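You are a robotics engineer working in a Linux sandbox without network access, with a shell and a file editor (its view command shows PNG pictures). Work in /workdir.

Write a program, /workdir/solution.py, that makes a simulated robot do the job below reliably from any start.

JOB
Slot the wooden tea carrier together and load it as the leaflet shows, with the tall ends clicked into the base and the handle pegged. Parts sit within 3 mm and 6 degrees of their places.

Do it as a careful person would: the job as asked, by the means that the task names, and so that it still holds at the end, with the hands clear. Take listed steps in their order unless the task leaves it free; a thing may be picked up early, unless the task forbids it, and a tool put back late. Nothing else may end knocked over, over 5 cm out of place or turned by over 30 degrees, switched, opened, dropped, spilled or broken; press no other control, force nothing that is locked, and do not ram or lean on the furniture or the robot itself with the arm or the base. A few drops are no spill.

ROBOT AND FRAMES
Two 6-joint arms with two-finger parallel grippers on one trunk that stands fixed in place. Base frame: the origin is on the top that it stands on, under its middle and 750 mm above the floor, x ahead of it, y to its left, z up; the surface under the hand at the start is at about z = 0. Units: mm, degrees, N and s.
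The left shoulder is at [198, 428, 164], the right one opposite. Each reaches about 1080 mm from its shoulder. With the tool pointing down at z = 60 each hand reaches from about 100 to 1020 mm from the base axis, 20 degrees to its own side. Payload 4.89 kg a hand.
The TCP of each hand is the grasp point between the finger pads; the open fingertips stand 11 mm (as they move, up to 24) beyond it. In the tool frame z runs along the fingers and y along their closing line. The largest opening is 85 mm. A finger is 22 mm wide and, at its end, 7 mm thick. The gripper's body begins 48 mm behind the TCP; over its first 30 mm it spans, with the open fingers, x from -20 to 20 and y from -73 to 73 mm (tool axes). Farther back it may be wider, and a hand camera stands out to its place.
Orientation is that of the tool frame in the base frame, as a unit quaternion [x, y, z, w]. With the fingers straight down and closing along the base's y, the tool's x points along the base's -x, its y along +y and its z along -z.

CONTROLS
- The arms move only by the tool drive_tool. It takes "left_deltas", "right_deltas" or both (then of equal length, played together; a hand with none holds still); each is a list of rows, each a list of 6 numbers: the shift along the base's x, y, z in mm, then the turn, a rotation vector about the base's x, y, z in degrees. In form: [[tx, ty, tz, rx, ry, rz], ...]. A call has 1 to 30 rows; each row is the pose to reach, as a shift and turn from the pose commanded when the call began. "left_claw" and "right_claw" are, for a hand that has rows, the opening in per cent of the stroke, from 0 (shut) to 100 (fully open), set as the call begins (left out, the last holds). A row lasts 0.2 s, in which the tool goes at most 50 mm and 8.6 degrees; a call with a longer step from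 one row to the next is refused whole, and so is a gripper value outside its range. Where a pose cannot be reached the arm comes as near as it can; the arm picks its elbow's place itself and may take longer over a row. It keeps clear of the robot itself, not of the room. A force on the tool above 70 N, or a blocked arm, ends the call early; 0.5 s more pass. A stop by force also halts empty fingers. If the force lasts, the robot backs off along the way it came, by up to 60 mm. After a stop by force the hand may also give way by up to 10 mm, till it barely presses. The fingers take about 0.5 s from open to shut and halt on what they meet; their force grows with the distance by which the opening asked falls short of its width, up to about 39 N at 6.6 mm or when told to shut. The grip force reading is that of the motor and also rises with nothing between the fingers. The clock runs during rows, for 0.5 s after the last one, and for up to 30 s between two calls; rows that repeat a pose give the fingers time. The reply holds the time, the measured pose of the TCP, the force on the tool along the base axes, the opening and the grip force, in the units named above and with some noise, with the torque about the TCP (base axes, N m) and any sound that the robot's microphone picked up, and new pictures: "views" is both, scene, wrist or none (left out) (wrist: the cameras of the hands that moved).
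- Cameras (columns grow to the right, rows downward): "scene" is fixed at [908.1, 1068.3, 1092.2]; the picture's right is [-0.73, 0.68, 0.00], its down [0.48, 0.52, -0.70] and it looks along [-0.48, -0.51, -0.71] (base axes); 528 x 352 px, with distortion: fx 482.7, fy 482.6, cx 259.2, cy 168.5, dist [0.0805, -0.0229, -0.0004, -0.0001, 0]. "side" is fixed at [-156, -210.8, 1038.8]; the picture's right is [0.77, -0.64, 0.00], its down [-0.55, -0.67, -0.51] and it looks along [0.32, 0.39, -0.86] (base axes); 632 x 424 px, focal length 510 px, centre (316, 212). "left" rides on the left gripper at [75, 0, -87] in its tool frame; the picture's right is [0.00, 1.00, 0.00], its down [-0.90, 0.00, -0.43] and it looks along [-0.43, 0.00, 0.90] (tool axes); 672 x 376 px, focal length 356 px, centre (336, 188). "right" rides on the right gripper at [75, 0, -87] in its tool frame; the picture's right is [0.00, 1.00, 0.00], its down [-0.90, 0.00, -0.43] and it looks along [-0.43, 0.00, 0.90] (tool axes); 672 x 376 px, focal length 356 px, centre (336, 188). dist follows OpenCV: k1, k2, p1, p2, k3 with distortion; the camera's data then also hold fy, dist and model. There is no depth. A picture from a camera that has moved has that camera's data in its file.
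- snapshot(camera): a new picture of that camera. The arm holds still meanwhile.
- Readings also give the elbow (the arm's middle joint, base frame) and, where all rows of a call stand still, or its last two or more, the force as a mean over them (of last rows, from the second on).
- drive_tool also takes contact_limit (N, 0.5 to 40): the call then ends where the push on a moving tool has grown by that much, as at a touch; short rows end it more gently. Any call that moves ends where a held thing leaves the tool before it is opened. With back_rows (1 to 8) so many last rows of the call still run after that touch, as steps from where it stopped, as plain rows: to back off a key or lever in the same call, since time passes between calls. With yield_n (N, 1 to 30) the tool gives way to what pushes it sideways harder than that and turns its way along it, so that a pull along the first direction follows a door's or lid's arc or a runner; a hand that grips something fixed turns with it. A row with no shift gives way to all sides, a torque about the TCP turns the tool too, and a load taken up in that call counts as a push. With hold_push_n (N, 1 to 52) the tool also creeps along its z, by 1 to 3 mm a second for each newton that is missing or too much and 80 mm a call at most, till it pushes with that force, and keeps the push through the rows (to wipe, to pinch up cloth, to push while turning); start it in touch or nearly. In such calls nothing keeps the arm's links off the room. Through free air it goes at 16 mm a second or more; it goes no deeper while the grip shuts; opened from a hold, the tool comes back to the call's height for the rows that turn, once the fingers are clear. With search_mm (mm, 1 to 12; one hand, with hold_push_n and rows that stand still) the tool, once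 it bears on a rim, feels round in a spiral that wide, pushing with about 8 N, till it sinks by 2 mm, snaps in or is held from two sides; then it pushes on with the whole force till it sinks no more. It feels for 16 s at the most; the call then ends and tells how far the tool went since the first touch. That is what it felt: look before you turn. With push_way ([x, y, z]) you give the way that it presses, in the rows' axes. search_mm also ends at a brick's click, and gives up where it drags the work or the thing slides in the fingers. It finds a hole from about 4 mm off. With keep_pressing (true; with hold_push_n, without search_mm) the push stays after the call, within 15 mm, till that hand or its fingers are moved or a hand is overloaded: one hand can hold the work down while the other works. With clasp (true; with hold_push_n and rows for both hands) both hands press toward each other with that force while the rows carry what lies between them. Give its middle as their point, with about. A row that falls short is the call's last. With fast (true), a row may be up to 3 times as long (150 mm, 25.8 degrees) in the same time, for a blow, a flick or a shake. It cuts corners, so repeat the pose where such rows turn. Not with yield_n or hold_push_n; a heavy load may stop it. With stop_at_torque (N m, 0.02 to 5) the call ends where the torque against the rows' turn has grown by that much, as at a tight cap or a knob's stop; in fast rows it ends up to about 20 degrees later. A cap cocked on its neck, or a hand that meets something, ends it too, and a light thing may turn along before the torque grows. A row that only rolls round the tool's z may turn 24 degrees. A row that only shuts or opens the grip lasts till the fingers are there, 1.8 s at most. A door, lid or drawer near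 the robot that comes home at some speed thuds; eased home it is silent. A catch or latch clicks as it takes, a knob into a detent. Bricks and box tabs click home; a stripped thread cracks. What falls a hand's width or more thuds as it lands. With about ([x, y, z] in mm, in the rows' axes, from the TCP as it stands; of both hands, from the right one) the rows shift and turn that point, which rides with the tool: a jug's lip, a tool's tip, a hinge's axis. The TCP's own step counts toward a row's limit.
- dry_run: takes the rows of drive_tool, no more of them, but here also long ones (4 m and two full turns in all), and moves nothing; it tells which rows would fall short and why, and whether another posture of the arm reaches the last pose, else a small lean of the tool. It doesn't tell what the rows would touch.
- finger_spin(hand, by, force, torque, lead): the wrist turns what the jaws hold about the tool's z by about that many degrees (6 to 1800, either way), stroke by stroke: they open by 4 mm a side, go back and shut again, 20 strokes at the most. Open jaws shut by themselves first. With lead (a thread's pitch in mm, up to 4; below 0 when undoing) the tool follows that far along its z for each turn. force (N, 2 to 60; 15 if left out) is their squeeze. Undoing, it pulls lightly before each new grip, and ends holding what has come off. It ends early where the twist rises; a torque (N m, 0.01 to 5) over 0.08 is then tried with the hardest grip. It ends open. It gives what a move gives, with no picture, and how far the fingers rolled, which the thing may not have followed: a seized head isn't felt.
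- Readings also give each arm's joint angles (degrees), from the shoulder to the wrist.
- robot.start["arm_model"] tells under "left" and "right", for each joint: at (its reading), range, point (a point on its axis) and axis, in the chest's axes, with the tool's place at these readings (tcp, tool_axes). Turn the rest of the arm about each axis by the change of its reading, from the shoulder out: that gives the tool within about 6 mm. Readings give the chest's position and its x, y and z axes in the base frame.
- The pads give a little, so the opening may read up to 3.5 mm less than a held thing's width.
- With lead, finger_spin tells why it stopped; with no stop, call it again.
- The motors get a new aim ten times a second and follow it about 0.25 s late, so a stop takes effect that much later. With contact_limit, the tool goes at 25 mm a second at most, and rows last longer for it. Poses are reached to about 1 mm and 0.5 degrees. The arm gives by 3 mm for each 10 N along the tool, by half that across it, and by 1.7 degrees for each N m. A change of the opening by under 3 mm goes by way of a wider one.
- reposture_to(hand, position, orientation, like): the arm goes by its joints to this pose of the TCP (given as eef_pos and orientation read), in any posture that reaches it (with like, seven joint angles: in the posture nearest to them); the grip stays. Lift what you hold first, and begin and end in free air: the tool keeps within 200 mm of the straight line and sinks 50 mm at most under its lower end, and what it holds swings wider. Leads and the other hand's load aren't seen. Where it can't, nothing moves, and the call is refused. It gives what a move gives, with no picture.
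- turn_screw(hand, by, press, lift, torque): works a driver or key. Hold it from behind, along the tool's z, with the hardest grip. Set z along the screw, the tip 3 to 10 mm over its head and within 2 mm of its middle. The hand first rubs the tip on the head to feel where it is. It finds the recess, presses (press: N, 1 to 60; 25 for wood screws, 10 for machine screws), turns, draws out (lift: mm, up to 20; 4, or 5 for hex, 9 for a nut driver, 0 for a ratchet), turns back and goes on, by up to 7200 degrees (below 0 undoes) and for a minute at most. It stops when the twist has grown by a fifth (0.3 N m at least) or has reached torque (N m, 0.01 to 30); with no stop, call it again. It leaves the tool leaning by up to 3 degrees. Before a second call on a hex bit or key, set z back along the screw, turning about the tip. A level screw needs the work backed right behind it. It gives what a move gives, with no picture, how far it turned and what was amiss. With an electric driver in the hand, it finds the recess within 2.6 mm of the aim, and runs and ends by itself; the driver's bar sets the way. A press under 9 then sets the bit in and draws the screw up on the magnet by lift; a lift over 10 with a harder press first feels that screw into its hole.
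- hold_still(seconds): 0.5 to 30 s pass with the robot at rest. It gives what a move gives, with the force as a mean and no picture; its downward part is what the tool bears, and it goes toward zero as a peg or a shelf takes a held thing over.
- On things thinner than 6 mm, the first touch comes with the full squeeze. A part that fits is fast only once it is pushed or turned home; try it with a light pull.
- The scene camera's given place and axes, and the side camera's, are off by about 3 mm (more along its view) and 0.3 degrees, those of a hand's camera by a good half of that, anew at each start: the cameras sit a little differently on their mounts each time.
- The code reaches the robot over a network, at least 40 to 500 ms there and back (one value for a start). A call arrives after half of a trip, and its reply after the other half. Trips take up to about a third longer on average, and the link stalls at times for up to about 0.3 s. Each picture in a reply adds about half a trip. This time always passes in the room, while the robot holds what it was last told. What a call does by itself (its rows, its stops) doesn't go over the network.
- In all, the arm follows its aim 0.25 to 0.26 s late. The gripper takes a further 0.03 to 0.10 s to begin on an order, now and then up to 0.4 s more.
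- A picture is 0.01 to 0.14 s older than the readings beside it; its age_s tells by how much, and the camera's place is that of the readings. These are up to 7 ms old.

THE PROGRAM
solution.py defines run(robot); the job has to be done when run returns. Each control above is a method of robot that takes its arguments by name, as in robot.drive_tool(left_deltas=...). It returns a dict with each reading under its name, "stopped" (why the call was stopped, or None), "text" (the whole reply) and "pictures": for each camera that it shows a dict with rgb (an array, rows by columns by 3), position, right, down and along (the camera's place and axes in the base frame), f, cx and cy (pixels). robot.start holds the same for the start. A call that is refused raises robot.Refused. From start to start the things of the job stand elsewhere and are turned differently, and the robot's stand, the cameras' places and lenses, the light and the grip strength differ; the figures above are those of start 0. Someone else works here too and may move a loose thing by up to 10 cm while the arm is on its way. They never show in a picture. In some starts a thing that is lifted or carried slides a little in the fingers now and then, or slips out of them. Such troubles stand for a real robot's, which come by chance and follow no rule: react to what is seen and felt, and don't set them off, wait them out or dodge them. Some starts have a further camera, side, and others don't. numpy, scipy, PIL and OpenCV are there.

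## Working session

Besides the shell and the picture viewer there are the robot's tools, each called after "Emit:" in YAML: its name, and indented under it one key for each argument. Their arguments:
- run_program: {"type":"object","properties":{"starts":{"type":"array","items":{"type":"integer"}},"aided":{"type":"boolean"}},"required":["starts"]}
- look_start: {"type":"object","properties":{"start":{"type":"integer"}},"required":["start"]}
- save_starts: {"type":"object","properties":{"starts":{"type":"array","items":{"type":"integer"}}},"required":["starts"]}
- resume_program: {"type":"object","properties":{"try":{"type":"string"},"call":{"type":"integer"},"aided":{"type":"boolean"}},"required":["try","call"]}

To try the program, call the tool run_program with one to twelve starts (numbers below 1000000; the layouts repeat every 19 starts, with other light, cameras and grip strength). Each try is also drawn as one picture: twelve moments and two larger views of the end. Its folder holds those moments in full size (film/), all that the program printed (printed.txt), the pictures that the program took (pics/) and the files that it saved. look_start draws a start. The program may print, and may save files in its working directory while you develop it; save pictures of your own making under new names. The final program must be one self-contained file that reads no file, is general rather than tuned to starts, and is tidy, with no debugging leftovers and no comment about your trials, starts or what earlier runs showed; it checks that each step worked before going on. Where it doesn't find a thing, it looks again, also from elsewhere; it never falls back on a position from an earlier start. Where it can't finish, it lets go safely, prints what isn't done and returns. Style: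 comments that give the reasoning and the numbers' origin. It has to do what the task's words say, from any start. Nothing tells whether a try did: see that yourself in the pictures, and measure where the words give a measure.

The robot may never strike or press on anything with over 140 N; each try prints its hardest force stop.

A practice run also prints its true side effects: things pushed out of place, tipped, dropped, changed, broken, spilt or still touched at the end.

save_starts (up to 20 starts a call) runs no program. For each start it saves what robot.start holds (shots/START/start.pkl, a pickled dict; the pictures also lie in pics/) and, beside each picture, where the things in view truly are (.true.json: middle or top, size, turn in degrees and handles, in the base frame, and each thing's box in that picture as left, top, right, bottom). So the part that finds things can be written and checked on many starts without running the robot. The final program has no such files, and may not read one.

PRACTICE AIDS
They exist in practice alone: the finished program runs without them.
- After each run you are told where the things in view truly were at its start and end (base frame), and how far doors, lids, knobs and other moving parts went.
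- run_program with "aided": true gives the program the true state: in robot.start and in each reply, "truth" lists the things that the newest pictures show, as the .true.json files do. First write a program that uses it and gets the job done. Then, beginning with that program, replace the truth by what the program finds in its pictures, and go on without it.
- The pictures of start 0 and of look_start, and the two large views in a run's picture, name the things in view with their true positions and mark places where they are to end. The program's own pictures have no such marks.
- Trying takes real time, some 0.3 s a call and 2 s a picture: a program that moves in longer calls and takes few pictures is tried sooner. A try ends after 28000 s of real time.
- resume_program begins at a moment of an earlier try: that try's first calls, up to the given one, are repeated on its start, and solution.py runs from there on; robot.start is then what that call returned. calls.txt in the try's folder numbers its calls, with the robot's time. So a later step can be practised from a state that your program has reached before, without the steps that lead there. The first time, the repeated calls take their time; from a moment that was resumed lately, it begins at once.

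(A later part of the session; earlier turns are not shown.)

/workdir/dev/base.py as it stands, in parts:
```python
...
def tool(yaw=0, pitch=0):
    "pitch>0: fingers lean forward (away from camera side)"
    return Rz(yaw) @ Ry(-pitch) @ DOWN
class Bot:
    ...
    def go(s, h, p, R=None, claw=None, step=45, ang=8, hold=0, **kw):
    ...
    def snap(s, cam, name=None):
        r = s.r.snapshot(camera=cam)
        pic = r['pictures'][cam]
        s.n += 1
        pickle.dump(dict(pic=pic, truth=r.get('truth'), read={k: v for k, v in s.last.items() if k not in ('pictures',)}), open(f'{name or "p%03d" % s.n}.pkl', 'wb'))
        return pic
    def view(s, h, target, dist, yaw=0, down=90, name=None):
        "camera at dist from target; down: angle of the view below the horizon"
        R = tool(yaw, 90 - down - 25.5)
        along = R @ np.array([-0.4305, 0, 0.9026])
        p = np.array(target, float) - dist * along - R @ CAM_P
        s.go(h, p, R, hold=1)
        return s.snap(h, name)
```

```bash
cd /workdir; ls -R runs/002_start0 | head -60; cat runs/002_start0/printed.txt | head -30; cat runs/002_start0/calls.txt
```

```text
runs/002_start0:
bar0.pkl
base0.pkl
base1.pkl
calls.txt
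cups0.pkl
ends0.pkl
film
film.png
leaf0.pkl
leaf1.pkl
pics
printed.txt
rails0.pkl
rails1.pkl
solution.py

runs/002_start0/film:
00_0s.png
01_0s.png
02_6s.png
03_6s.png
04_11s.png
05_11s.png
06_16s.png
07_16s.png
08_23s.png
09_23s.png
10_28s.png
11_28s.png

runs/002_start0/pics:
000_left.json
000_left.png
000_right.json
000_right.png
000_scene.json
000_scene.png
000_side.json
000_side.png
003_right.json
003_right.png
006_right.json
006_right.png
008_right.json
008_right.png
010_right.json
010_right.png
013_right.json
013_right.png
016_right.json
016_right.png
018_right.json
018_right.png
023_left.json
023_left.png
025_left.json
025_left.png
[{'name': 'grooved base', 'centre': [302.0, 192.0, 9.0], 'size': [268.0, 196.0, 18.0], 'yaw': -91.0, 'tilt': 0, 'foot_top_z': [0.0, 18.0]}, {'name': 'cross board', 'centre': [357.0, 466.0, 31.0], 'size': [8.0, 180.0, 52.0], 'yaw': -101.0, 'tilt': 0, 'foot_top_z': [5.0, 57.0]}, {'name': 'cross board', 'centre': [350.0, 427.0, 31.0], 'size': [8.0, 180.0, 52.0], 'yaw': -101.0, 'tilt': 0, 'foot_top_z': [5.0, 57.0]}, {'name': 'centre board', 'centre': [400.0, -144.0, 26.0], 'size': [216.0, 8.0, 42.0], 'yaw': -91.0, 'tilt': 0, 'foot_top_z': [5.0, 47.0]}, {'name': 'side rail', 'centre': [440.0, -145.0, 26.0], 'size': [256.0, 8.0, 42.0], 'yaw': -91.0, 'tilt': 0, 'foot_top_z': [5.0, 47.0]}, {'name': 'side rail', 'centre': [480.0, -146.0, 26.0], 'size': [256.0, 8.0, 42.0], 'yaw': -91.0, 'tilt': 0, 'foot_top_z': [5.0, 47.0]}, {'name': 'handle bar', 'centre': [335.0, 623.0, 31.0], 'size': [298.0, 18.0, 14.0], 'yaw': 0.0, 'tilt': 0, 'foot_top_z': [24.0, 38.0]}, {'name': 'locking peg', 'centre': [192.0, 395.0, 25.0], 'size': [15.0, 15.0, 50.0], 'yaw': 162.0, 'tilt': 0, 'foot_top_z': [0.0, 50.0]}, {'name': 'locking peg', 'centre': [148.0, 664.0, 25.0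], 'size': [15.0, 15.0, 50.0], 'yaw': -89.0, 'tilt': 0, 'foot_top_z': [0.0, 50.0]}, {'name': 'flowered tea cup', 'centre': [62.0, 114.0, 34.0], 'size': [55.0, 55.0, 68.0], 'yaw': 114.0, 'tilt': 0, 'foot_top_z': [0.0, 68.0]}, {'name': 'flowered tea cup', 'centre': [150.0, -116.0, 34.0], 'size': [55.0, 55.0, 68.0], 'yaw': 163.0, 'tilt': 0, 'foot_top_z': [0.0, 68.0]}, {'name': 'flowered tea cup', 'centre': [103.0, 213.0, 34.0], 'size': [55.0, 55.0, 68.0], 'yaw': 177.0, 'tilt': 0, 'foot_top_z': [0.0, 68.0]}, {'name': 'flowered tea cup', 'centre': [290.0, -8.0, 34.0], 'size': [55.0, 55.0, 68.0], 'yaw': 3.0, 'tilt': 0, 'foot_top_z': [0.0, 68.0]}, {'name': 'steel creamer', 'centre': [177.0, -272.0, 37.0], 'size': [53.0, 53.0, 74.0], 'yaw': -113.0, 'tilt': 0, 'foot_top_z': [0.0, 74.0]}, {'name': 'blue sugar pot', 'centre': [311.0, -220.0, 29.0], 'size': [54.0, 54.0, 58.0], 'yaw': 146.0, 'tilt': 0, 'foot_top_z': [0.0, 58.0]}, {'name': 'blue pot lid', 'centre': [70.0, 561.0, 14.0], 'size': [54.0, 54.0, 27.0], 'yaw': -144.0, 'tilt': 0, 'foot_top_z': [0.0, 27.0]}]
go right [450   0 380] err [-1.2 -1.6  1.2] [ 0.   -0.11  0.  ] F [0.1, 0.3, 0.5] T [0.01, -0.01, -0.03] gap 85.2 gf 0.0 stop None
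go right [417.91 260.   359.06] err [ 1.29 -6.6   0.34] [-0.22  0.85 -0.05] F [0.1, 0.0, -0.2] T [-0.02, 0.03, -0.01] gap 85.2 gf 0.0 stop None
time_s: 3.6
left_eef_pos: [172.2, 812.4, 346.0]
left_orientation: [0.0, 1.0, 0.002, -0.001]
left_force: [-0.4, 0.6, 0.3]
left_wrist_torque: [0.02, 0.01, 0.0]
left_finger_gap: 85.2
left_grip_force: 0.1
left_joint angles: [-93.2, -14.6, 0.0, 102.7, 88.4, 90.1, -93.2]
left_elbow: [73.4, 316.9, 575.1]
right_eef_pos: [419.2, 253.4, 359.4]
right_orientation: [0.0, 0.979, -0.002, 0.205]
right_force: [0.1, 0.0, -0.2]
right_wrist_torque: [-0.02, 0.03, -0.01]
right_finger_gap: 85.2
right_grip_force: 0.0
right_joint angles: [58.0, 31.6, 0.0, 53.5, 98.0, 109.9, 55.8]
right_elbow: [170.8, -224.7, 526.2]
right hand out of reach, approached as far as the arm can: row 6 (row 6: the arm would meet the other arm; short by 7.0 mm and 1.0 degrees)
right joints allow a turn about the tool's z of: [120.0, -230.0]
chest position: [-0.0, 0.1, 164.2]
chest axes: [[1.0, 0.0001, 0.0], [-0.0001, 1.0, 0.0], [0.0, 0.0, 1.0]]
go right [494.51 260.   294.78] err [ 3.39 -8.1   0.32] [ 0.02  0.73 -0.11] F [-0.6, -0.9, 0.6] T [-0.01, -0.06, -0.04] gap 85.2 gf 0.2 stop None
time_s: 5.6
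left_eef_pos: [172.5, 812.3, 346.0]
left_orientation: [0.0, 1.0, 0.002, -0.001]
left_force: [-0.1, -0.2, -0.3]
left_wrist_torque: [-0.01, -0.01, -0.02]
1 1.5 s drive_tool
2 3.6 s drive_tool
3 3.9 s snapshot
4 5.6 s drive_tool
5 5.9 s snapshot
6 8.4 s drive_tool
7 8.8 s snapshot
8 10.5 s drive_tool
9 10.8 s snapshot
10 13.8 s drive_tool
11 14.1 s snapshot
12 16.2 s drive_tool
13 16.5 s snapshot
14 18.6 s drive_tool
15 18.9 s snapshot
16 21.0 s drive_tool
17 22.8 s drive_tool
18 24.8 s drive_tool
19 25.1 s snapshot
20 27.1 s drive_tool
21 27.4 s snapshot
```

View /workdir/runs/002_start0/film.png

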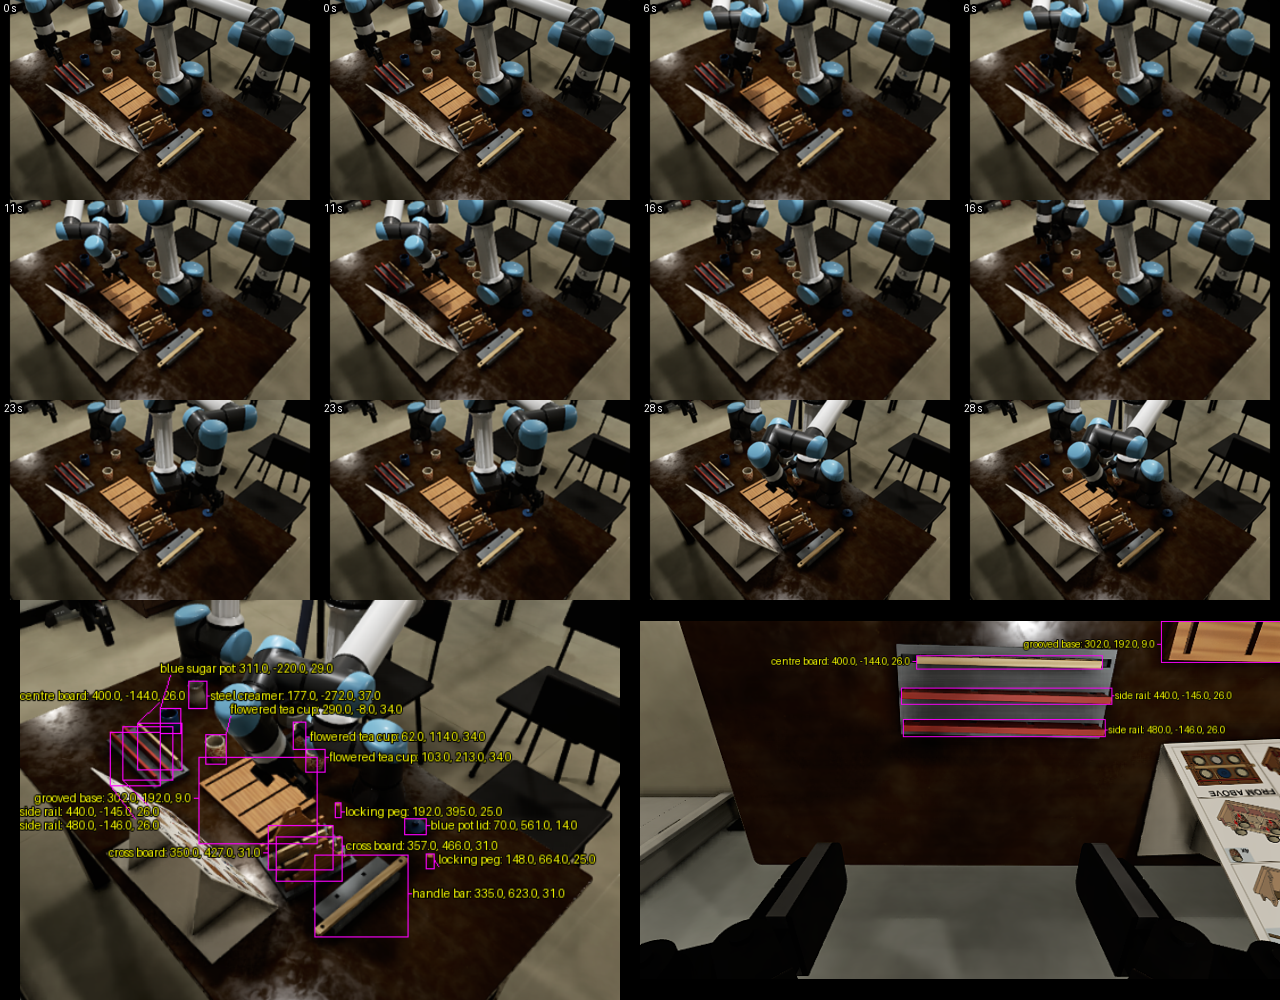

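```bash
cd /workdir; cat > dev/show.py <<'EOF'
import sys, pickle, cv2, numpy as np
# usage: show.py out scale cols rot files...
out, sc, cols, rot = sys.argv[1], float(sys.argv[2]), int(sys.argv[3]), int(sys.argv[4])
ims=[]
for f in sys.argv[5:]:
    if f.endswith('.pkl'):
        d=pickle.load(open(f,'rb')); im=(d['pic'] if 'pic' in d else d)['rgb'][:,:,::-1]
    else: im=cv2.imread(f)
    if rot: im=im[::-1,::-1]
    im=cv2.resize(np.ascontiguousarray(im),None,fx=sc,fy=sc,interpolation=cv2.INTER_CUBIC if sc>1 else cv2.INTER_AREA)
    cv2.putText(im,f.split('/')[-1],(3,12),0,0.45,(0,255,255),1)
    ims.append(im)
H=max(i.shape[0] for i in ims); W=max(i.shape[1] for i in ims)
rows=-(-len(ims)//cols)
o=np.zeros((H*rows,W*cols,3),np.uint8)
for k,i in enumerate(ims): o[H*(k//cols):H*(k//cols)+i.shape[0],W*(k%cols):W*(k%cols)+i.shape[1]]=i
cv2.imwrite('/workdir/v/'+out+'.png',o)
EOF
R=runs/002_start0; python3 dev/show.py a 2 1 1 $R/leaf0.pkl $R/leaf1.pkl; python3 dev/show.py b 1.2 2 1 $R/base0.pkl $R/base1.pkl $R/rails0.pkl $R/rails1.pkl $R/cups0.pkl $R/bar0.pkl $R/ends0.pkl
```

```text
(no output)
```

View /workdir/v/a.png

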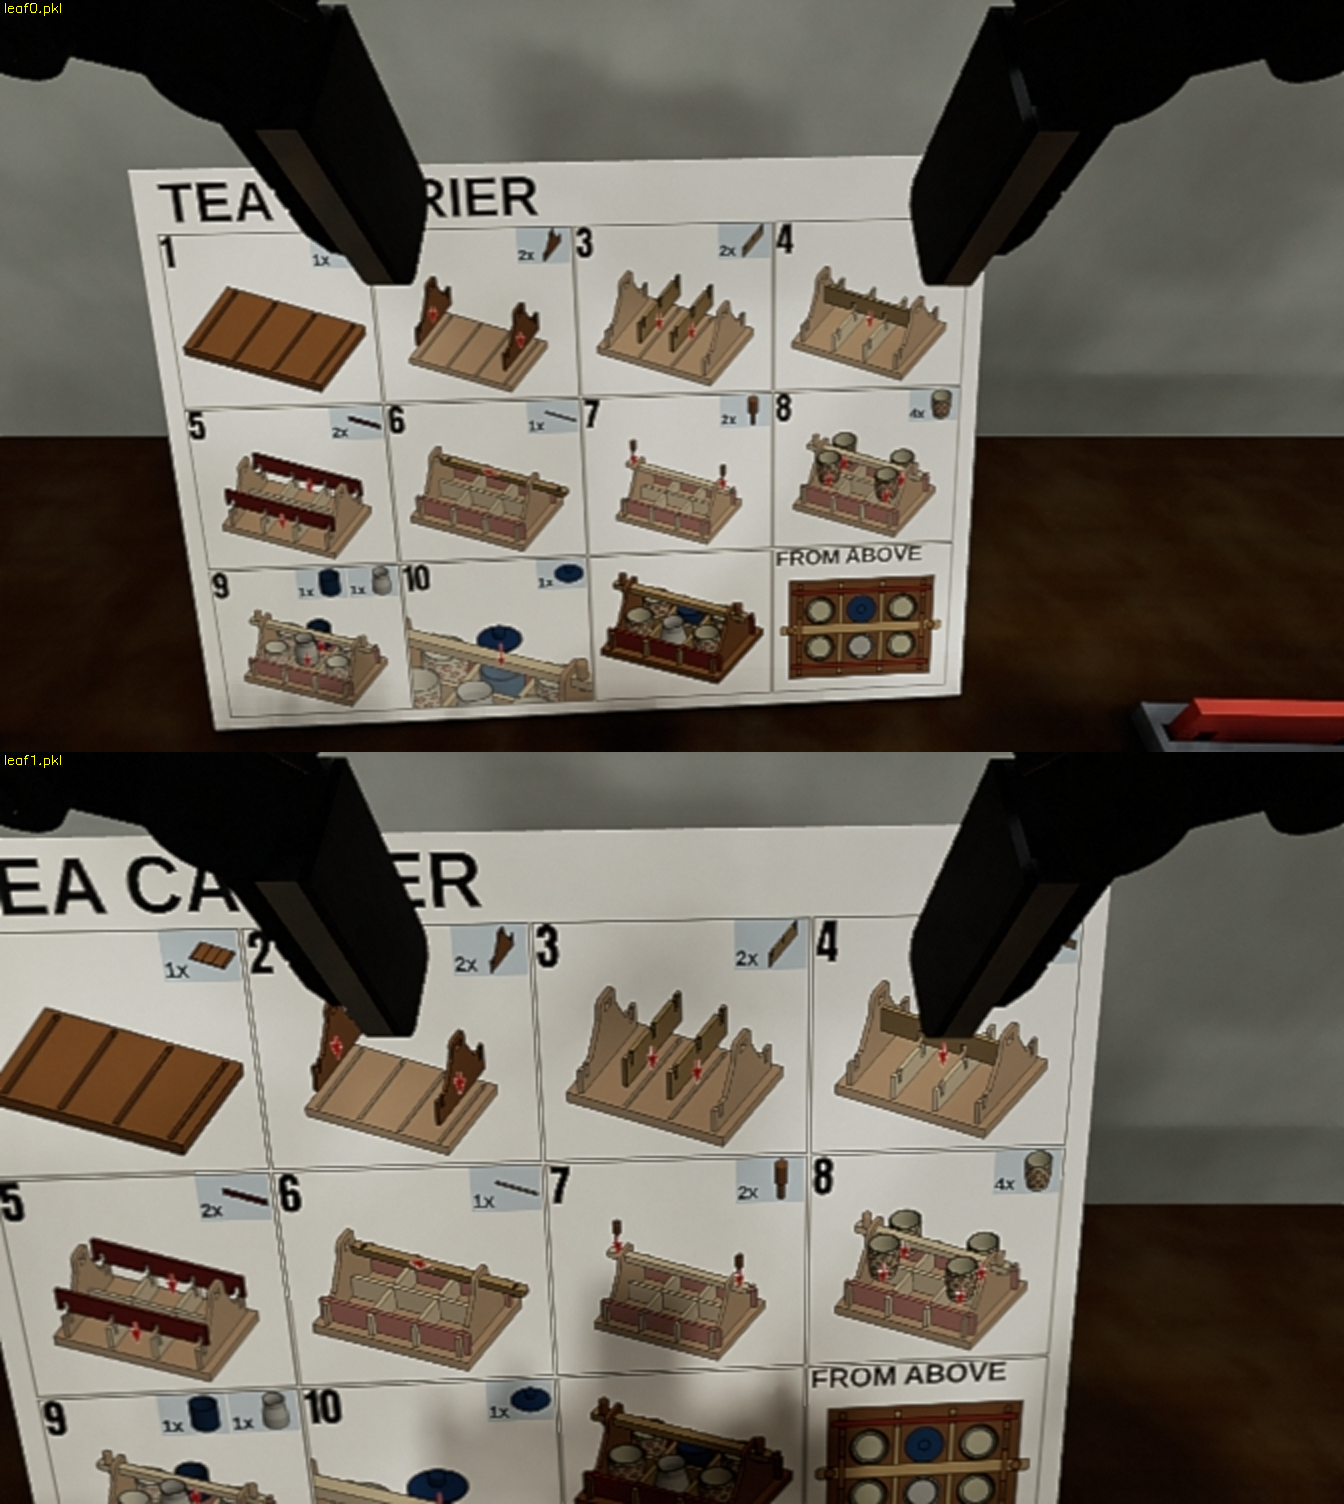

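View /workdir/v/b.png

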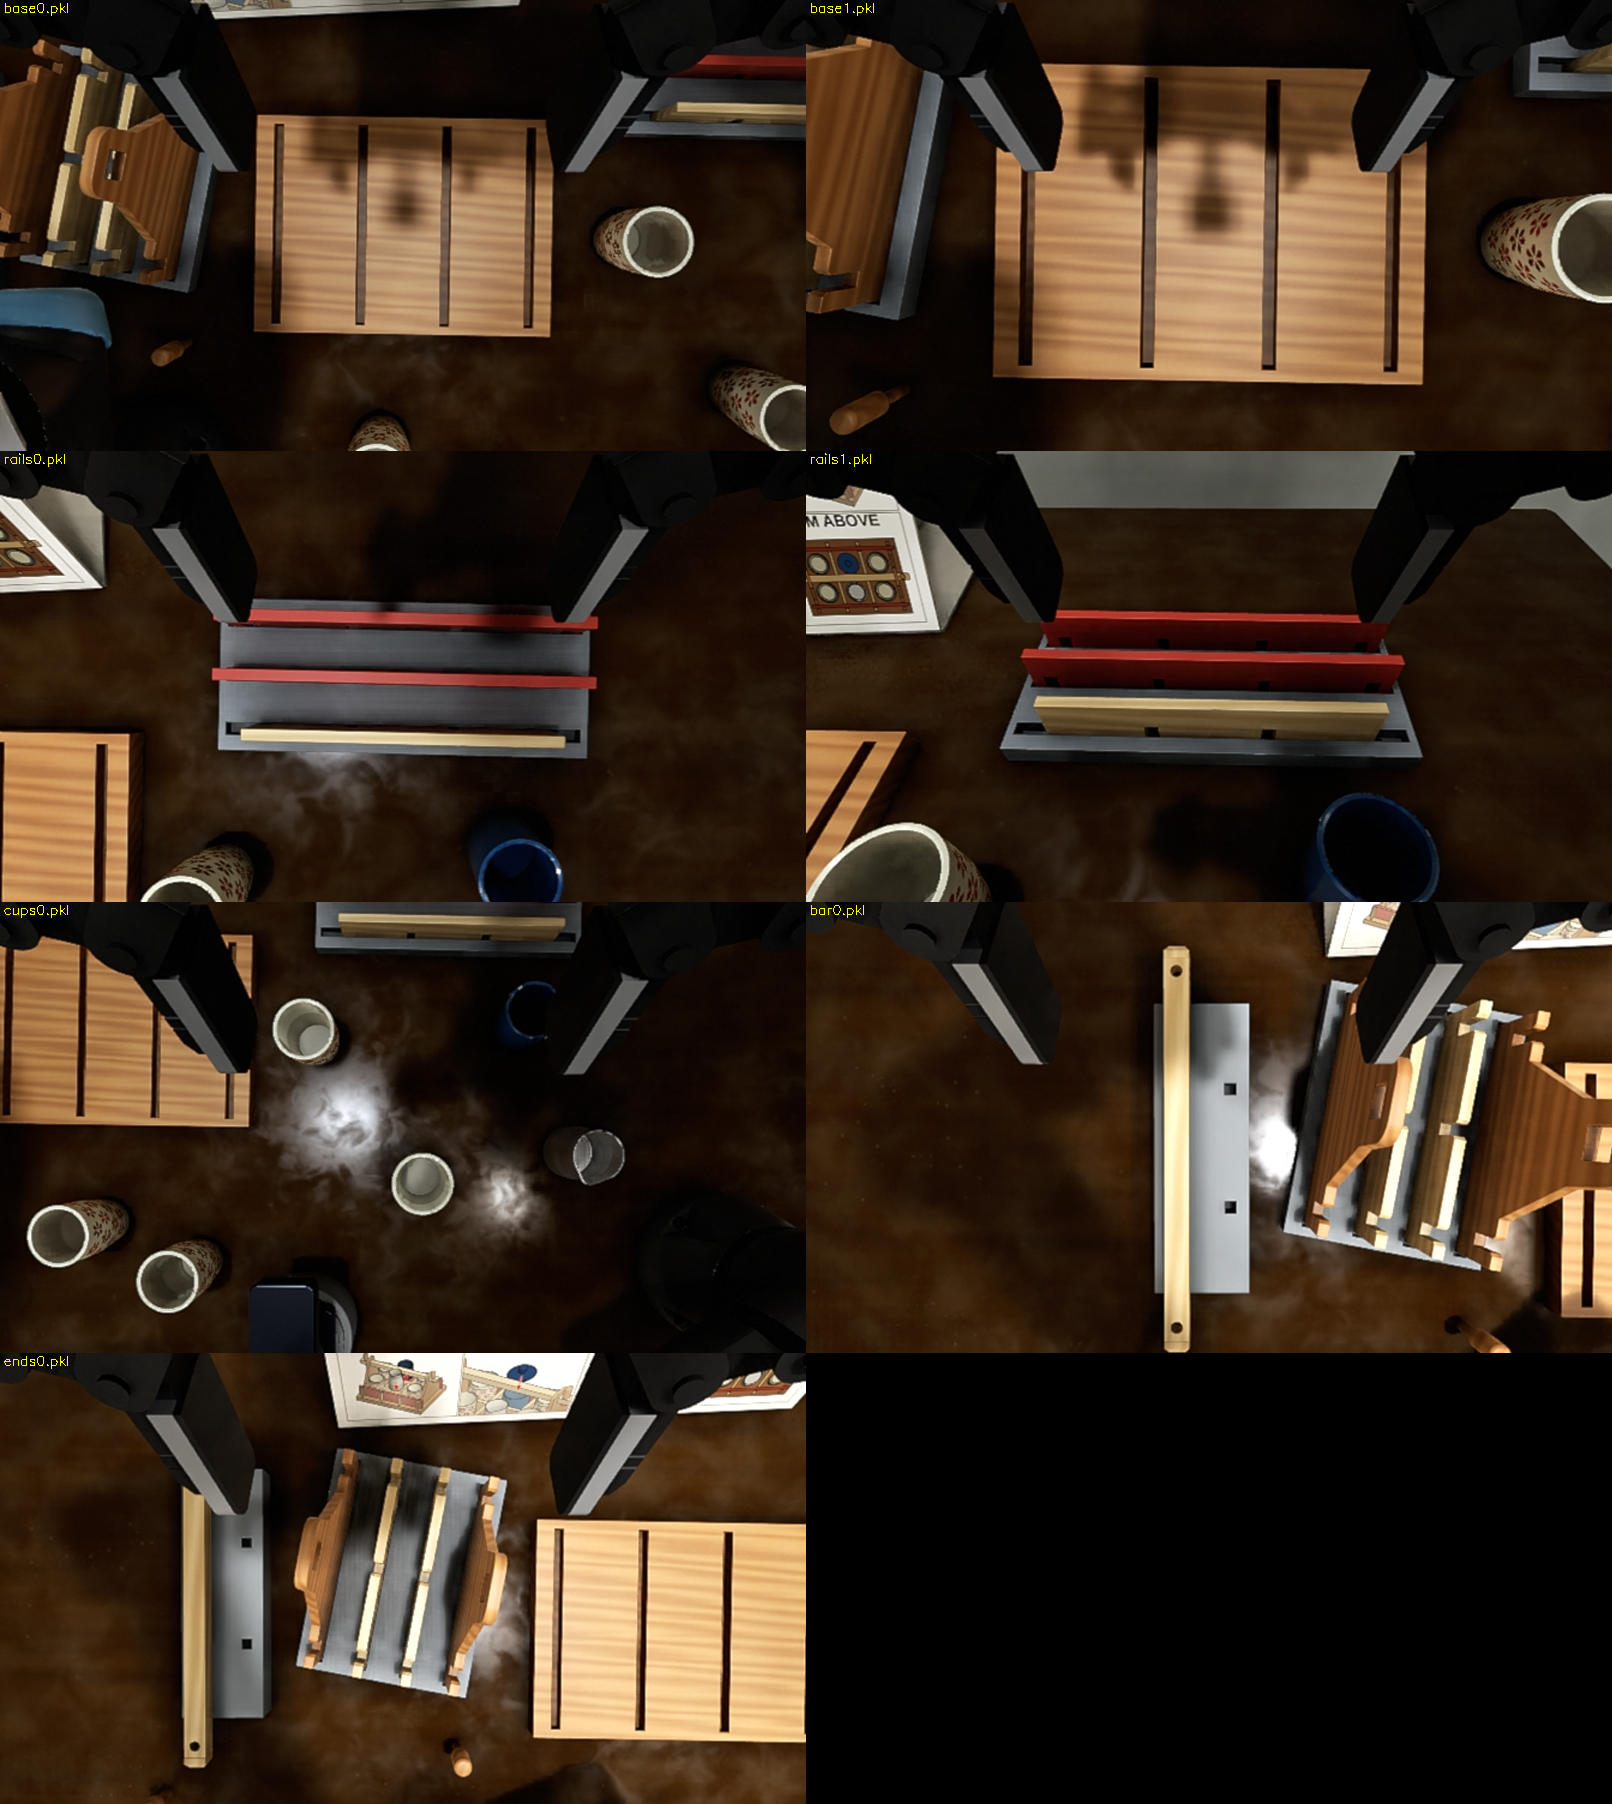

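```bash
cd /workdir; cat > dev/e2.py <<'EOF'
def run(robot):
    b = Bot(robot)
    b.go('right', [450, -100, 380], claw=100)
    # leaflet close-ups
    for i,(y,z,x) in enumerate([(130,50,545),(230,50,545),(330,50,545),(130,130,590),(250,130,590),(370,130,590),(130,200,625),(290,200,625)]):
        if y > 300: continue
        b.view('right', [x+10, y, z-10], 210, 0, 45, 'leaf%d'%i)
    b.go('right', [400, 150, 350], tool())
    b.view('right', [260, 154, 18], 170, 0, 90, 'groove0')
    b.view('right', [260, 78, 18], 170, 0, 90, 'groove1')
    b.go('right', [400, 0, 350], tool())
    b.go('right', [400, -200, 350], tool(90))
    b.go('left', [400, 650, 400], tool())
    c = np.array([353.5, 446.5, 0]); u = np.array([np.sin(np.radians(11)), np.cos(np.radians(11)), 0])
    for k, (off, zg, nm) in enumerate([(-60, 125, 'tall'), (20, 42, 'cross')]):
        p = c + off * u
        if nm == 'cross': p = p + 35 * np.array([u[1], -u[0], 0])
        b.go('left', p + [0, 0, 300], tool(-11), claw=35)
        b.go('left', p + [0, 0, zg + 30], hold=2)
        b.snap('left', nm + '_pre')
        b.go('left', p + [0, 0, zg], hold=2, contact_limit=10)
        b.go('left', p + [0, 0, zg], claw=0, hold=4)
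        b.snap('left', nm + '_held')
        b.go('left', p + [0, 0, zg + 30], step=10)
        b.go('left', p + [0, 0, 330])
        q = np.array([380, 330, 330.]) if nm == 'tall' else np.array([415, 330, 260.])
        b.go('left', q, tool(0), hold=3)
        b.snap('left', nm + '_held2')
        mid = np.array([380, 330, q[2] - zg + (72 if nm == 'tall' else 31)])
        b.view('right', mid, 260, 90, 15, nm + '_face')
        b.view('right', mid + [-50, 0, -40 if nm == 'tall' else 0], 170, 90, 5, nm + '_face2')
        b.view('right', mid + [0, 0, 40 if nm == 'tall' else 0], 190, 90, 5, nm + '_face3')
        b.view('right', mid + [0, -100, 0], 300, 90, 30)
        b.go('left', p + [0, 0, 330], tool(-11))
        b.go('left', p + [0, 0, zg + 25], hold=3)
        b.go('left', p + [0, 0, zg], contact_limit=10)
        print(b.last['text'])
        b.go('left', b.cmd['left'][0], claw=35, hold=3)
        b.go('left', p + [0, 0, 300])
EOF
cat dev/base.py dev/e2.py > solution.py
```

```text
(no output)
```

Emit:
run_program:
  starts: [0]
  aided: true

```text
start 0: the program ran to its end; ended at 97 s after 67 calls; force stops 0; side effects: none; picture: runs/003_start0/film.png
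truly, at the start (base frame, mm): grooved base middle [302.0, 192.0, 9.0], turned -91.0 degrees; cross board middle [357.0, 466.0, 31.0], turned -101.0 degrees; cross board middle [350.0, 427.0, 31.0], turned -101.0 degrees; centre board middle [400.0, -144.0, 26.0], turned -91.0 degrees; side rail middle [440.0, -145.0, 26.0], turned -91.0 degrees; side rail middle [480.0, -146.0, 26.0], turned -91.0 degrees; handle bar middle [335.0, 623.0, 31.0], turned 0.0 degrees; locking peg middle [192.0, 395.0, 25.0], turned 162.0 degrees; locking peg middle [148.0, 664.0, 25.0], turned -89.0 degrees; flowered tea cup middle [62.0, 114.0, 34.0], turned 114.0 degrees; flowered tea cup middle [150.0, -116.0, 34.0], turned 163.0 degrees; flowered tea cup middle [103.0, 213.0, 34.0], turned 177.0 degrees; flowered tea cup middle [290.0, -8.0, 34.0], turned 3.0 degrees; steel creamer middle [177.0, -272.0, 37.0], turned -113.0 degrees; blue sugar pot middle [311.0, -220.0, 29.0], turned 146.0 degrees; blue pot lid middle [70.0, 561.0, 14.0], turned -144.0 degrees
truly, at the end (base frame, mm): grooved base middle [302.0, 192.0, 9.0], turned -91.0 degrees; cross board middle [341.0, 467.0, 31.0], turned -100.0 degrees; cross board middle [333.0, 427.0, 31.0], turned -101.0 degrees; centre board middle [400.0, -144.0, 26.0], turned -91.0 degrees; side rail middle [440.0, -145.0, 26.0], turned -91.0 degrees; side rail middle [480.0, -146.0, 26.0], turned -91.0 degrees; handle bar middle [335.0, 623.0, 31.0], turned 0.0 degrees; locking peg middle [192.0, 395.0, 25.0], turned 162.0 degrees; locking peg middle [148.0, 664.0, 25.0], turned -89.0 degrees; flowered tea cup middle [62.0, 114.0, 34.0], turned 114.0 degrees; flowered tea cup middle [150.0, -116.0, 34.0], turned 163.0 degrees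; flowered tea cup middle [103.0, 213.0, 34.0], turned 177.0 degrees; flowered tea cup middle [290.0, -8.0, 34.0], turned 3.0 degrees; steel creamer middle [177.0, -272.0, 37.0], turned -113.0 degrees; blue sugar pot middle [311.0, -220.0, 29.0], turned 146.0 degrees; blue pot lid middle [70.0, 561.0, 14.0], turned -144.0 degrees
0.25  0.45] F [-0.5, 1.2, -0.9] T [0.01, 0.01, -0.02] gap 8.2 gf 38.8 stop None
go left [391.67 459.45  42.  ] err [-0.07  2.15 20.1 ] [ 0.21 -0.25  0.45] F [0.1, -0.4, 0.8] T [0.0, -0.01, 0.02] gap 8.2 gf 38.7 stop stopped in row 1 (left hand): the force on the tool changed by as much as was asked; the commanded pose now lies on the row's line, as far along as the tool got
time_s: 93.2
left_eef_pos: [391.6, 461.6, 62.1]
left_orientation: [0.092, 0.996, 0.002, 0.002]
left_force: [0.1, -0.4, 0.8]
left_wrist_torque: [0.0, -0.01, 0.02]
left_finger_gap: 8.2
left_grip_force: 38.7
left_joint angles: [-30.8, -9.5, 0.0, 145.0, 135.9, 90.0, -41.4]
left_elbow: [4.6, 382.1, 582.7]
right_eef_pos: [379.9, 80.3, 373.4]
right_orientation: [-0.675, 0.676, 0.209, 0.21]
right_force: [-0.1, -0.9, -0.4]
right_wrist_torque: [0.0, 0.02, -0.01]
right_finger_gap: 85.2
right_grip_force: 0.0
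right_joint angles: [32.6, -2.4, 0.0, 99.8, 117.8, 61.5, -52.2]
right_elbow: [41.1, -421.6, 590.6]
left joints allow a turn about the tool's z of: [130.0, -210.0]
chest position: [-0.0, 0.1, 164.2]
chest axes: [[1.0, 0.0, 0.0], [0.0, 1.0, 0.0], [0.0, 0.0, 1.0]]
stopped in row 1 (left hand): the force on the tool changed by as much as was asked; the commanded pose now lies on the row's line, as far along as the tool got
time_s: 93.2
left_eef_pos: [391.6, 461.6, 62.1]
left_orientation: [0.092, 0.996, 0.002, 0.002]
left_force: [0.1, -0.4, 0.8]
left_wrist_torque: [0.0, -0.01, 0.02]
left_finger_gap: 8.2
left_grip_force: 38.7
left_joint angles: [-30.8, -9.5, 0.0, 145.0, 135.9, 90.0, -41.4]
left_elbow: [4.6, 382.1, 582.7]
right_eef_pos: [379.9, 80.3, 373.4]
right_orientation: [-0.675, 0.676, 0.209, 0.21]
right_force: [-0.1, -0.9, -0.4]
right_wrist_torque: [0.0, 0.02, -0.01]
right_finger_gap: 85.2
right_grip_force: 0.0
right_joint angles: [32.6, -2.4, 0.0, 99.8, 117.8, 61.5, -52.2]
right_elbow: [41.1, -421.6, 590.6]
left joints allow a turn about the tool's z of: [130.0, -210.0]
chest position: [-0.0, 0.1, 164.2]
chest axes: [[1.0, 0.0, 0.0], [0.0, 1.0, 0.0], [0.0, 0.0, 1.0]]
stopped in row 1 (left hand): the force on the tool changed by as much as was asked; the commanded pose now lies on the row's line, as far along as the tool got
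go left [391.6 461.6  62.1] err [0. 0. 0.] [-0.01 -0.11 -0.  ] F [-0.2, -0.3, 0.5] T [0.02, -0.02, 0.03] gap 30.1 gf 0.1 stop None
go left [391.67 459.45 300.  ] err [ 1.33 -1.25 -0.9 ] [ 0.09 -0.24 -0.  ] F [0.2, 0.9, -0.1] T [-0.01, 0.0, -0.02] gap 30.1 gf 0.1 stop None
```

```bash
cd /workdir; R=runs/003_start0; grep -E "^go|reach|sound|click" $R/printed.txt | cut -c1-220; python3 dev/show.py a 1.2 2 1 $R/tall_pre.pkl $R/tall_held.pkl $R/tall_held2.pkl $R/tall_face.pkl $R/tall_face2.pkl $R/tall_face3.pkl $R/cross_held.pkl $R/cross_face.pkl
```

```text
go right [ 450 -100  380] err [-0.4 -1.6  1.6] [ 0.34 -0.23  0.  ] F [0.0, -0.1, -0.5] T [0.01, -0.02, -0.03] gap 85.2 gf 0.0 stop None
go right [506.25 130.   131.52] err [-0.35  0.4   0.98] [ 0.15  0.05 -0.21] F [-0.6, 0.2, -0.2] T [0.0, -0.02, 0.03] gap 85.2 gf 0.0 stop None
go right [506.25 230.   131.52] err [ 1.25 -0.2  -0.12] [ 0.15  0.05 -0.21] F [-0.6, -0.9, 0.6] T [-0.01, -0.06, -0.04] gap 85.2 gf 0.2 stop None
go right [551.25 130.   211.52] err [ 1.45 -2.5   0.28] [ 0.13  0.05 -0.09] F [-0.6, 0.5, -0.3] T [0.03, 0.01, 0.02] gap 85.2 gf 0.2 stop None
go right [551.25 250.   211.52] err [-1.05 -0.4   1.28] [ 0.04  0.05 -0.23] F [1.3, -0.3, 0.4] T [0.0, 0.03, -0.01] gap 85.2 gf 0.0 stop None
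go right [586.25 130.   281.52] err [-1.35  0.2   0.88] [ 0.13  0.05 -0.09] F [-0.4, 0.5, -0.6] T [-0.03, 0.05, -0.01] gap 85.2 gf 0.1 stop None
go right [586.25 290.   281.52] err [-2.15  1.1  -0.92] [ 0.15  0.05 -0.21] F [-0.2, 0.2, -0.6] T [-0.03, -0.05, -0.01] gap 85.2 gf 0.0 stop None
go right [400 150 350] err [0.2 2.4 0.7] [0.   0.23 0.11] F [-0.2, 0.9, -0.1] T [0.02, 0.0, 0.0] gap 85.2 gf 0.0 stop None
go right [290.24 154.    77.19] err [ 0.06 -1.4   3.01] [ 0.   -0.09  0.  ] F [0.7, -0.1, 0.5] T [-0.03, -0.01, -0.02] gap 85.2 gf 0.0 stop None
go right [290.24  78.    77.19] err [ 1.56 -0.7   1.31] [ 0.11 -0.09 -0.03] F [0.5, -0.1, -0.5] T [0.02, -0.04, 0.03] gap 85.2 gf 0.0 stop None
go right [400   0 350] err [ 0.4 -1.   0.4] [0.11 0.   0.11] F [0.0, -0.7, -0.2] T [0.0, 0.04, -0.02] gap 85.2 gf 0.1 stop None
go right [ 400 -200  350] err [ 0.6 -0.6 -0.4] [ 0.32 -0.    0.  ] F [0.4, 0.1, 1.2] T [0.0, -0.05, -0.04] gap 85.2 gf 0.0 stop None
go left [400 650 400] err [-1.1 -0.7  1.1] [0.46 0.34 0.  ] F [-0.1, -0.3, -0.8] T [-0.02, 0.01, -0.02] gap 85.2 gf 0.1 stop None
go left [342.05 387.6  300.  ] err [0.35 1.2  0.6 ] [0.   0.   0.09] F [-0.6, 0.0, 0.2] T [-0.01, 0.01, 0.01] gap 29.2 gf 0.1 stop None
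go left [342.05 387.6  155.  ] err [0.15 0.4  1.4 ] [0.01 0.11 0.09] F [0.1, -0.2, 0.4] T [0.0, -0.03, 0.02] gap 29.2 gf 0.1 stop None
go left [342.05 387.6  125.  ] err [1.45 0.3  0.5 ] [-0.1   0.13  0.09] F [-0.8, -1.0, -0.7] T [0.01, 0.04, -0.02] gap 29.2 gf 0.1 stop None
go left [342.05 387.6  125.  ] err [1.45 0.3  0.6 ] [0.   0.   0.09] F [-0.1, 0.1, 0.3] T [0.03, -0.02, -0.03] gap 8.1 gf 39.0 stop None
go left [342.05 387.6  155.  ] err [ 0.85 -0.2  -0.3 ] [-0.1   0.13 -0.02] F [-0.3, 0.4, -0.8] T [0.04, -0.03, 0.01] gap 8.1 gf 39.5 stop None
go left [342.05 387.6  330.  ] err [ 1.25 -0.7   0.7 ] [-0.1   0.13  0.09] F [0.4, -0.7, -1.5] T [0.02, -0.01, -0.01] gap 8.1 gf 39.4 stop None
go left [380. 330. 330.] err [ 0.6 -0.3  1.6] [ 0.    0.   -0.11] F [0.3, 0.9, -0.1] T [-0.01, 0.02, 0.0] gap 8.1 gf 39.0 stop None
go right [380.   193.72 344.83] err [ 0.2  -0.22  2.27] [-0.18 -0.1   0.22] F [0.1, 0.5, -0.1] T [-0.02, 0.02, -0.02] gap 85.2 gf 0.0 stop None
go right [330.   273.67 272.29] err [-0.2  -1.87  2.41] [-0.17  0.12 -0.21] F [0.2, -0.1, 0.9] T [0.02, 0.0, -0.02] gap 85.2 gf 0.0 stop None
go right [380.   253.75 354.03] err [-0.3  -1.25  0.37] [-0.17  0.12 -0.21] F [-0.3, -0.5, -0.1] T [0.01, -0.01, 0.0] gap 85.2 gf 0.1 stop None
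go right [380.    81.28 397.79] err [ 0.9  -0.18  2.81] [-0.04  0.05  0.1 ] F [-0.3, 0.3, 0.1] T [0.02, 0.0, -0.04] gap 85.2 gf 0.0 stop None
go left [342.05 387.6  330.  ] err [ 0.75 -0.7  -0.2 ] [-0.22  0.14  0.22] F [0.5, -1.1, -0.9] T [0.0, -0.02, -0.02] gap 8.1 gf 39.0 stop None
go left [342.05 387.6  150.  ] err [-2.15 -0.5   0.5 ] [-0.22  0.14  0.33] F [-0.6, 0.6, -0.7] T [0.02, -0.01, -0.02] gap 8.1 gf 38.6 stop None
go left [342.05 387.6  125.  ] err [-0.15 -1.1   0.6 ] [ 0.24  0.09 -0.02] F [0.1, 2.6, 0.9] T [0.14, 0.05, 0.12] gap 8.1 gf 38.5 stop None
go left [342.05 387.6  125.  ] err [-0.35 -0.9  -0.4 ] [-0.03 -0.34 -0.02] F [-0.3, -0.1, 0.2] T [0.0, 0.02, 0.03] gap 30.2 gf 0.1 stop None
go left [342.05 387.6  300.  ] err [-0.05  0.8   0.7 ] [ 0.1  -0.13 -0.02] F [0.2, 0.1, -0.3] T [0.0, -0.01, 0.02] gap 30.2 gf 0.0 stop None
go left [391.67 459.45 300.  ] err [-0.07  0.85  0.1 ] [-0.22  0.14 -0.02] F [0.4, 0.4, 0.6] T [0.04, -0.02, 0.01] gap 30.2 gf 0.0 stop None
go left [391.67 459.45  72.  ] err [1.13 0.15 0.9 ] [ 0.48  0.18 -0.14] F [3.1, -0.1, 3.8] T [0.19, 0.1, -0.13] gap 30.2 gf 0.4 stop None
go left [391.67 459.45  42.  ] err [ 1.73  0.15 18.4 ] [ 0.34 -0.03 -0.14] F [-0.4, 0.4, 0.8] T [0.01, 0.01, 0.0] gap 30.2 gf 0.2 stop stopped in row 1 (left hand): the force on the tool changed by as much as was asked; 
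go left [391.67 459.45  42.  ] err [0.53 1.45 8.8 ] [-0.25 -0.21  1.27] F [0.7, -1.4, 25.7] T [0.01, 0.04, 0.69] gap 8.4 gf 39.2 stop None
go left [391.67 459.45  72.  ] err [-2.37 -2.45 -8.  ] [-0.2   0.36 -1.38] F [0.7, -0.7, -0.6] T [0.04, -0.02, 0.01] gap 8.2 gf 38.6 stop None
go left [391.67 459.45 330.  ] err [ 1.43  1.45 -0.6 ] [ 0.11 -0.01 -0.  ] F [0.0, 0.2, -0.6] T [0.01, 0.03, -0.01] gap 8.2 gf 39.0 stop None
go left [415. 330. 260.] err [-0.1 -0.2  1.5] [ 0.11 -0.34  0.  ] F [0.6, 0.0, -0.4] T [-0.04, -0.04, 0.03] gap 8.2 gf 38.9 stop None
go right [380.   193.72 316.83] err [-0.3  -1.22  3.27] [-0.18  0.26  0.21] F [-0.4, 0.1, -0.2] T [0.0, 0.02, 0.06] gap 85.2 gf 0.1 stop None
go right [330.   273.67 284.29] err [ 1.1  -0.67  1.81] [0.01 0.06 0.22] F [0.5, -0.6, -0.1] T [0.02, 0.02, -0.02] gap 85.2 gf 0.1 stop None
go right [380.   253.75 286.03] err [ 0.9  -0.25  1.47] [0.05 0.1  0.15] F [-1.3, 0.2, 0.0] T [0.01, 0.02, -0.03] gap 85.2 gf 0.0 stop None
go right [380.    81.28 369.79] err [-0.2  -1.28  3.71] [ 0.14 -0.08 -0.02] F [0.5, -1.0, 0.0] T [-0.03, 0.04, -0.02] gap 85.2 gf 0.1 stop None
go left [391.67 459.45 330.  ] err [-0.27  0.95  0.8 ] [ 0.21 -0.25  0.45] F [1.0, -0.8, -0.5] T [0.0, -0.04, 0.03] gap 8.2 gf 39.3 stop None
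go left [391.67 459.45  67.  ] err [-0.37  2.05  1.8 ] [ 0.21 -0.25  0.45] F [-0.5, 1.2, -0.9] T [0.01, 0.01, -0.02] gap 8.2 gf 38.8 stop None
go left [391.67 459.45  42.  ] err [-0.07  2.15 20.1 ] [ 0.21 -0.25  0.45] F [0.1, -0.4, 0.8] T [0.0, -0.01, 0.02] gap 8.2 gf 38.7 stop stopped in row 1 (left hand): the force on the tool changed by as much as was asked;
go left [391.6 461.6  62.1] err [0. 0. 0.] [-0.01 -0.11 -0.  ] F [-0.2, -0.3, 0.5] T [0.02, -0.02, 0.03] gap 30.1 gf 0.1 stop None
go left [391.67 459.45 300.  ] err [ 1.33 -1.25 -0.9 ] [ 0.09 -0.24 -0.  ] F [0.2, 0.9, -0.1] T [-0.01, 0.0, -0.02] gap 30.1 gf 0.1 stop None
```

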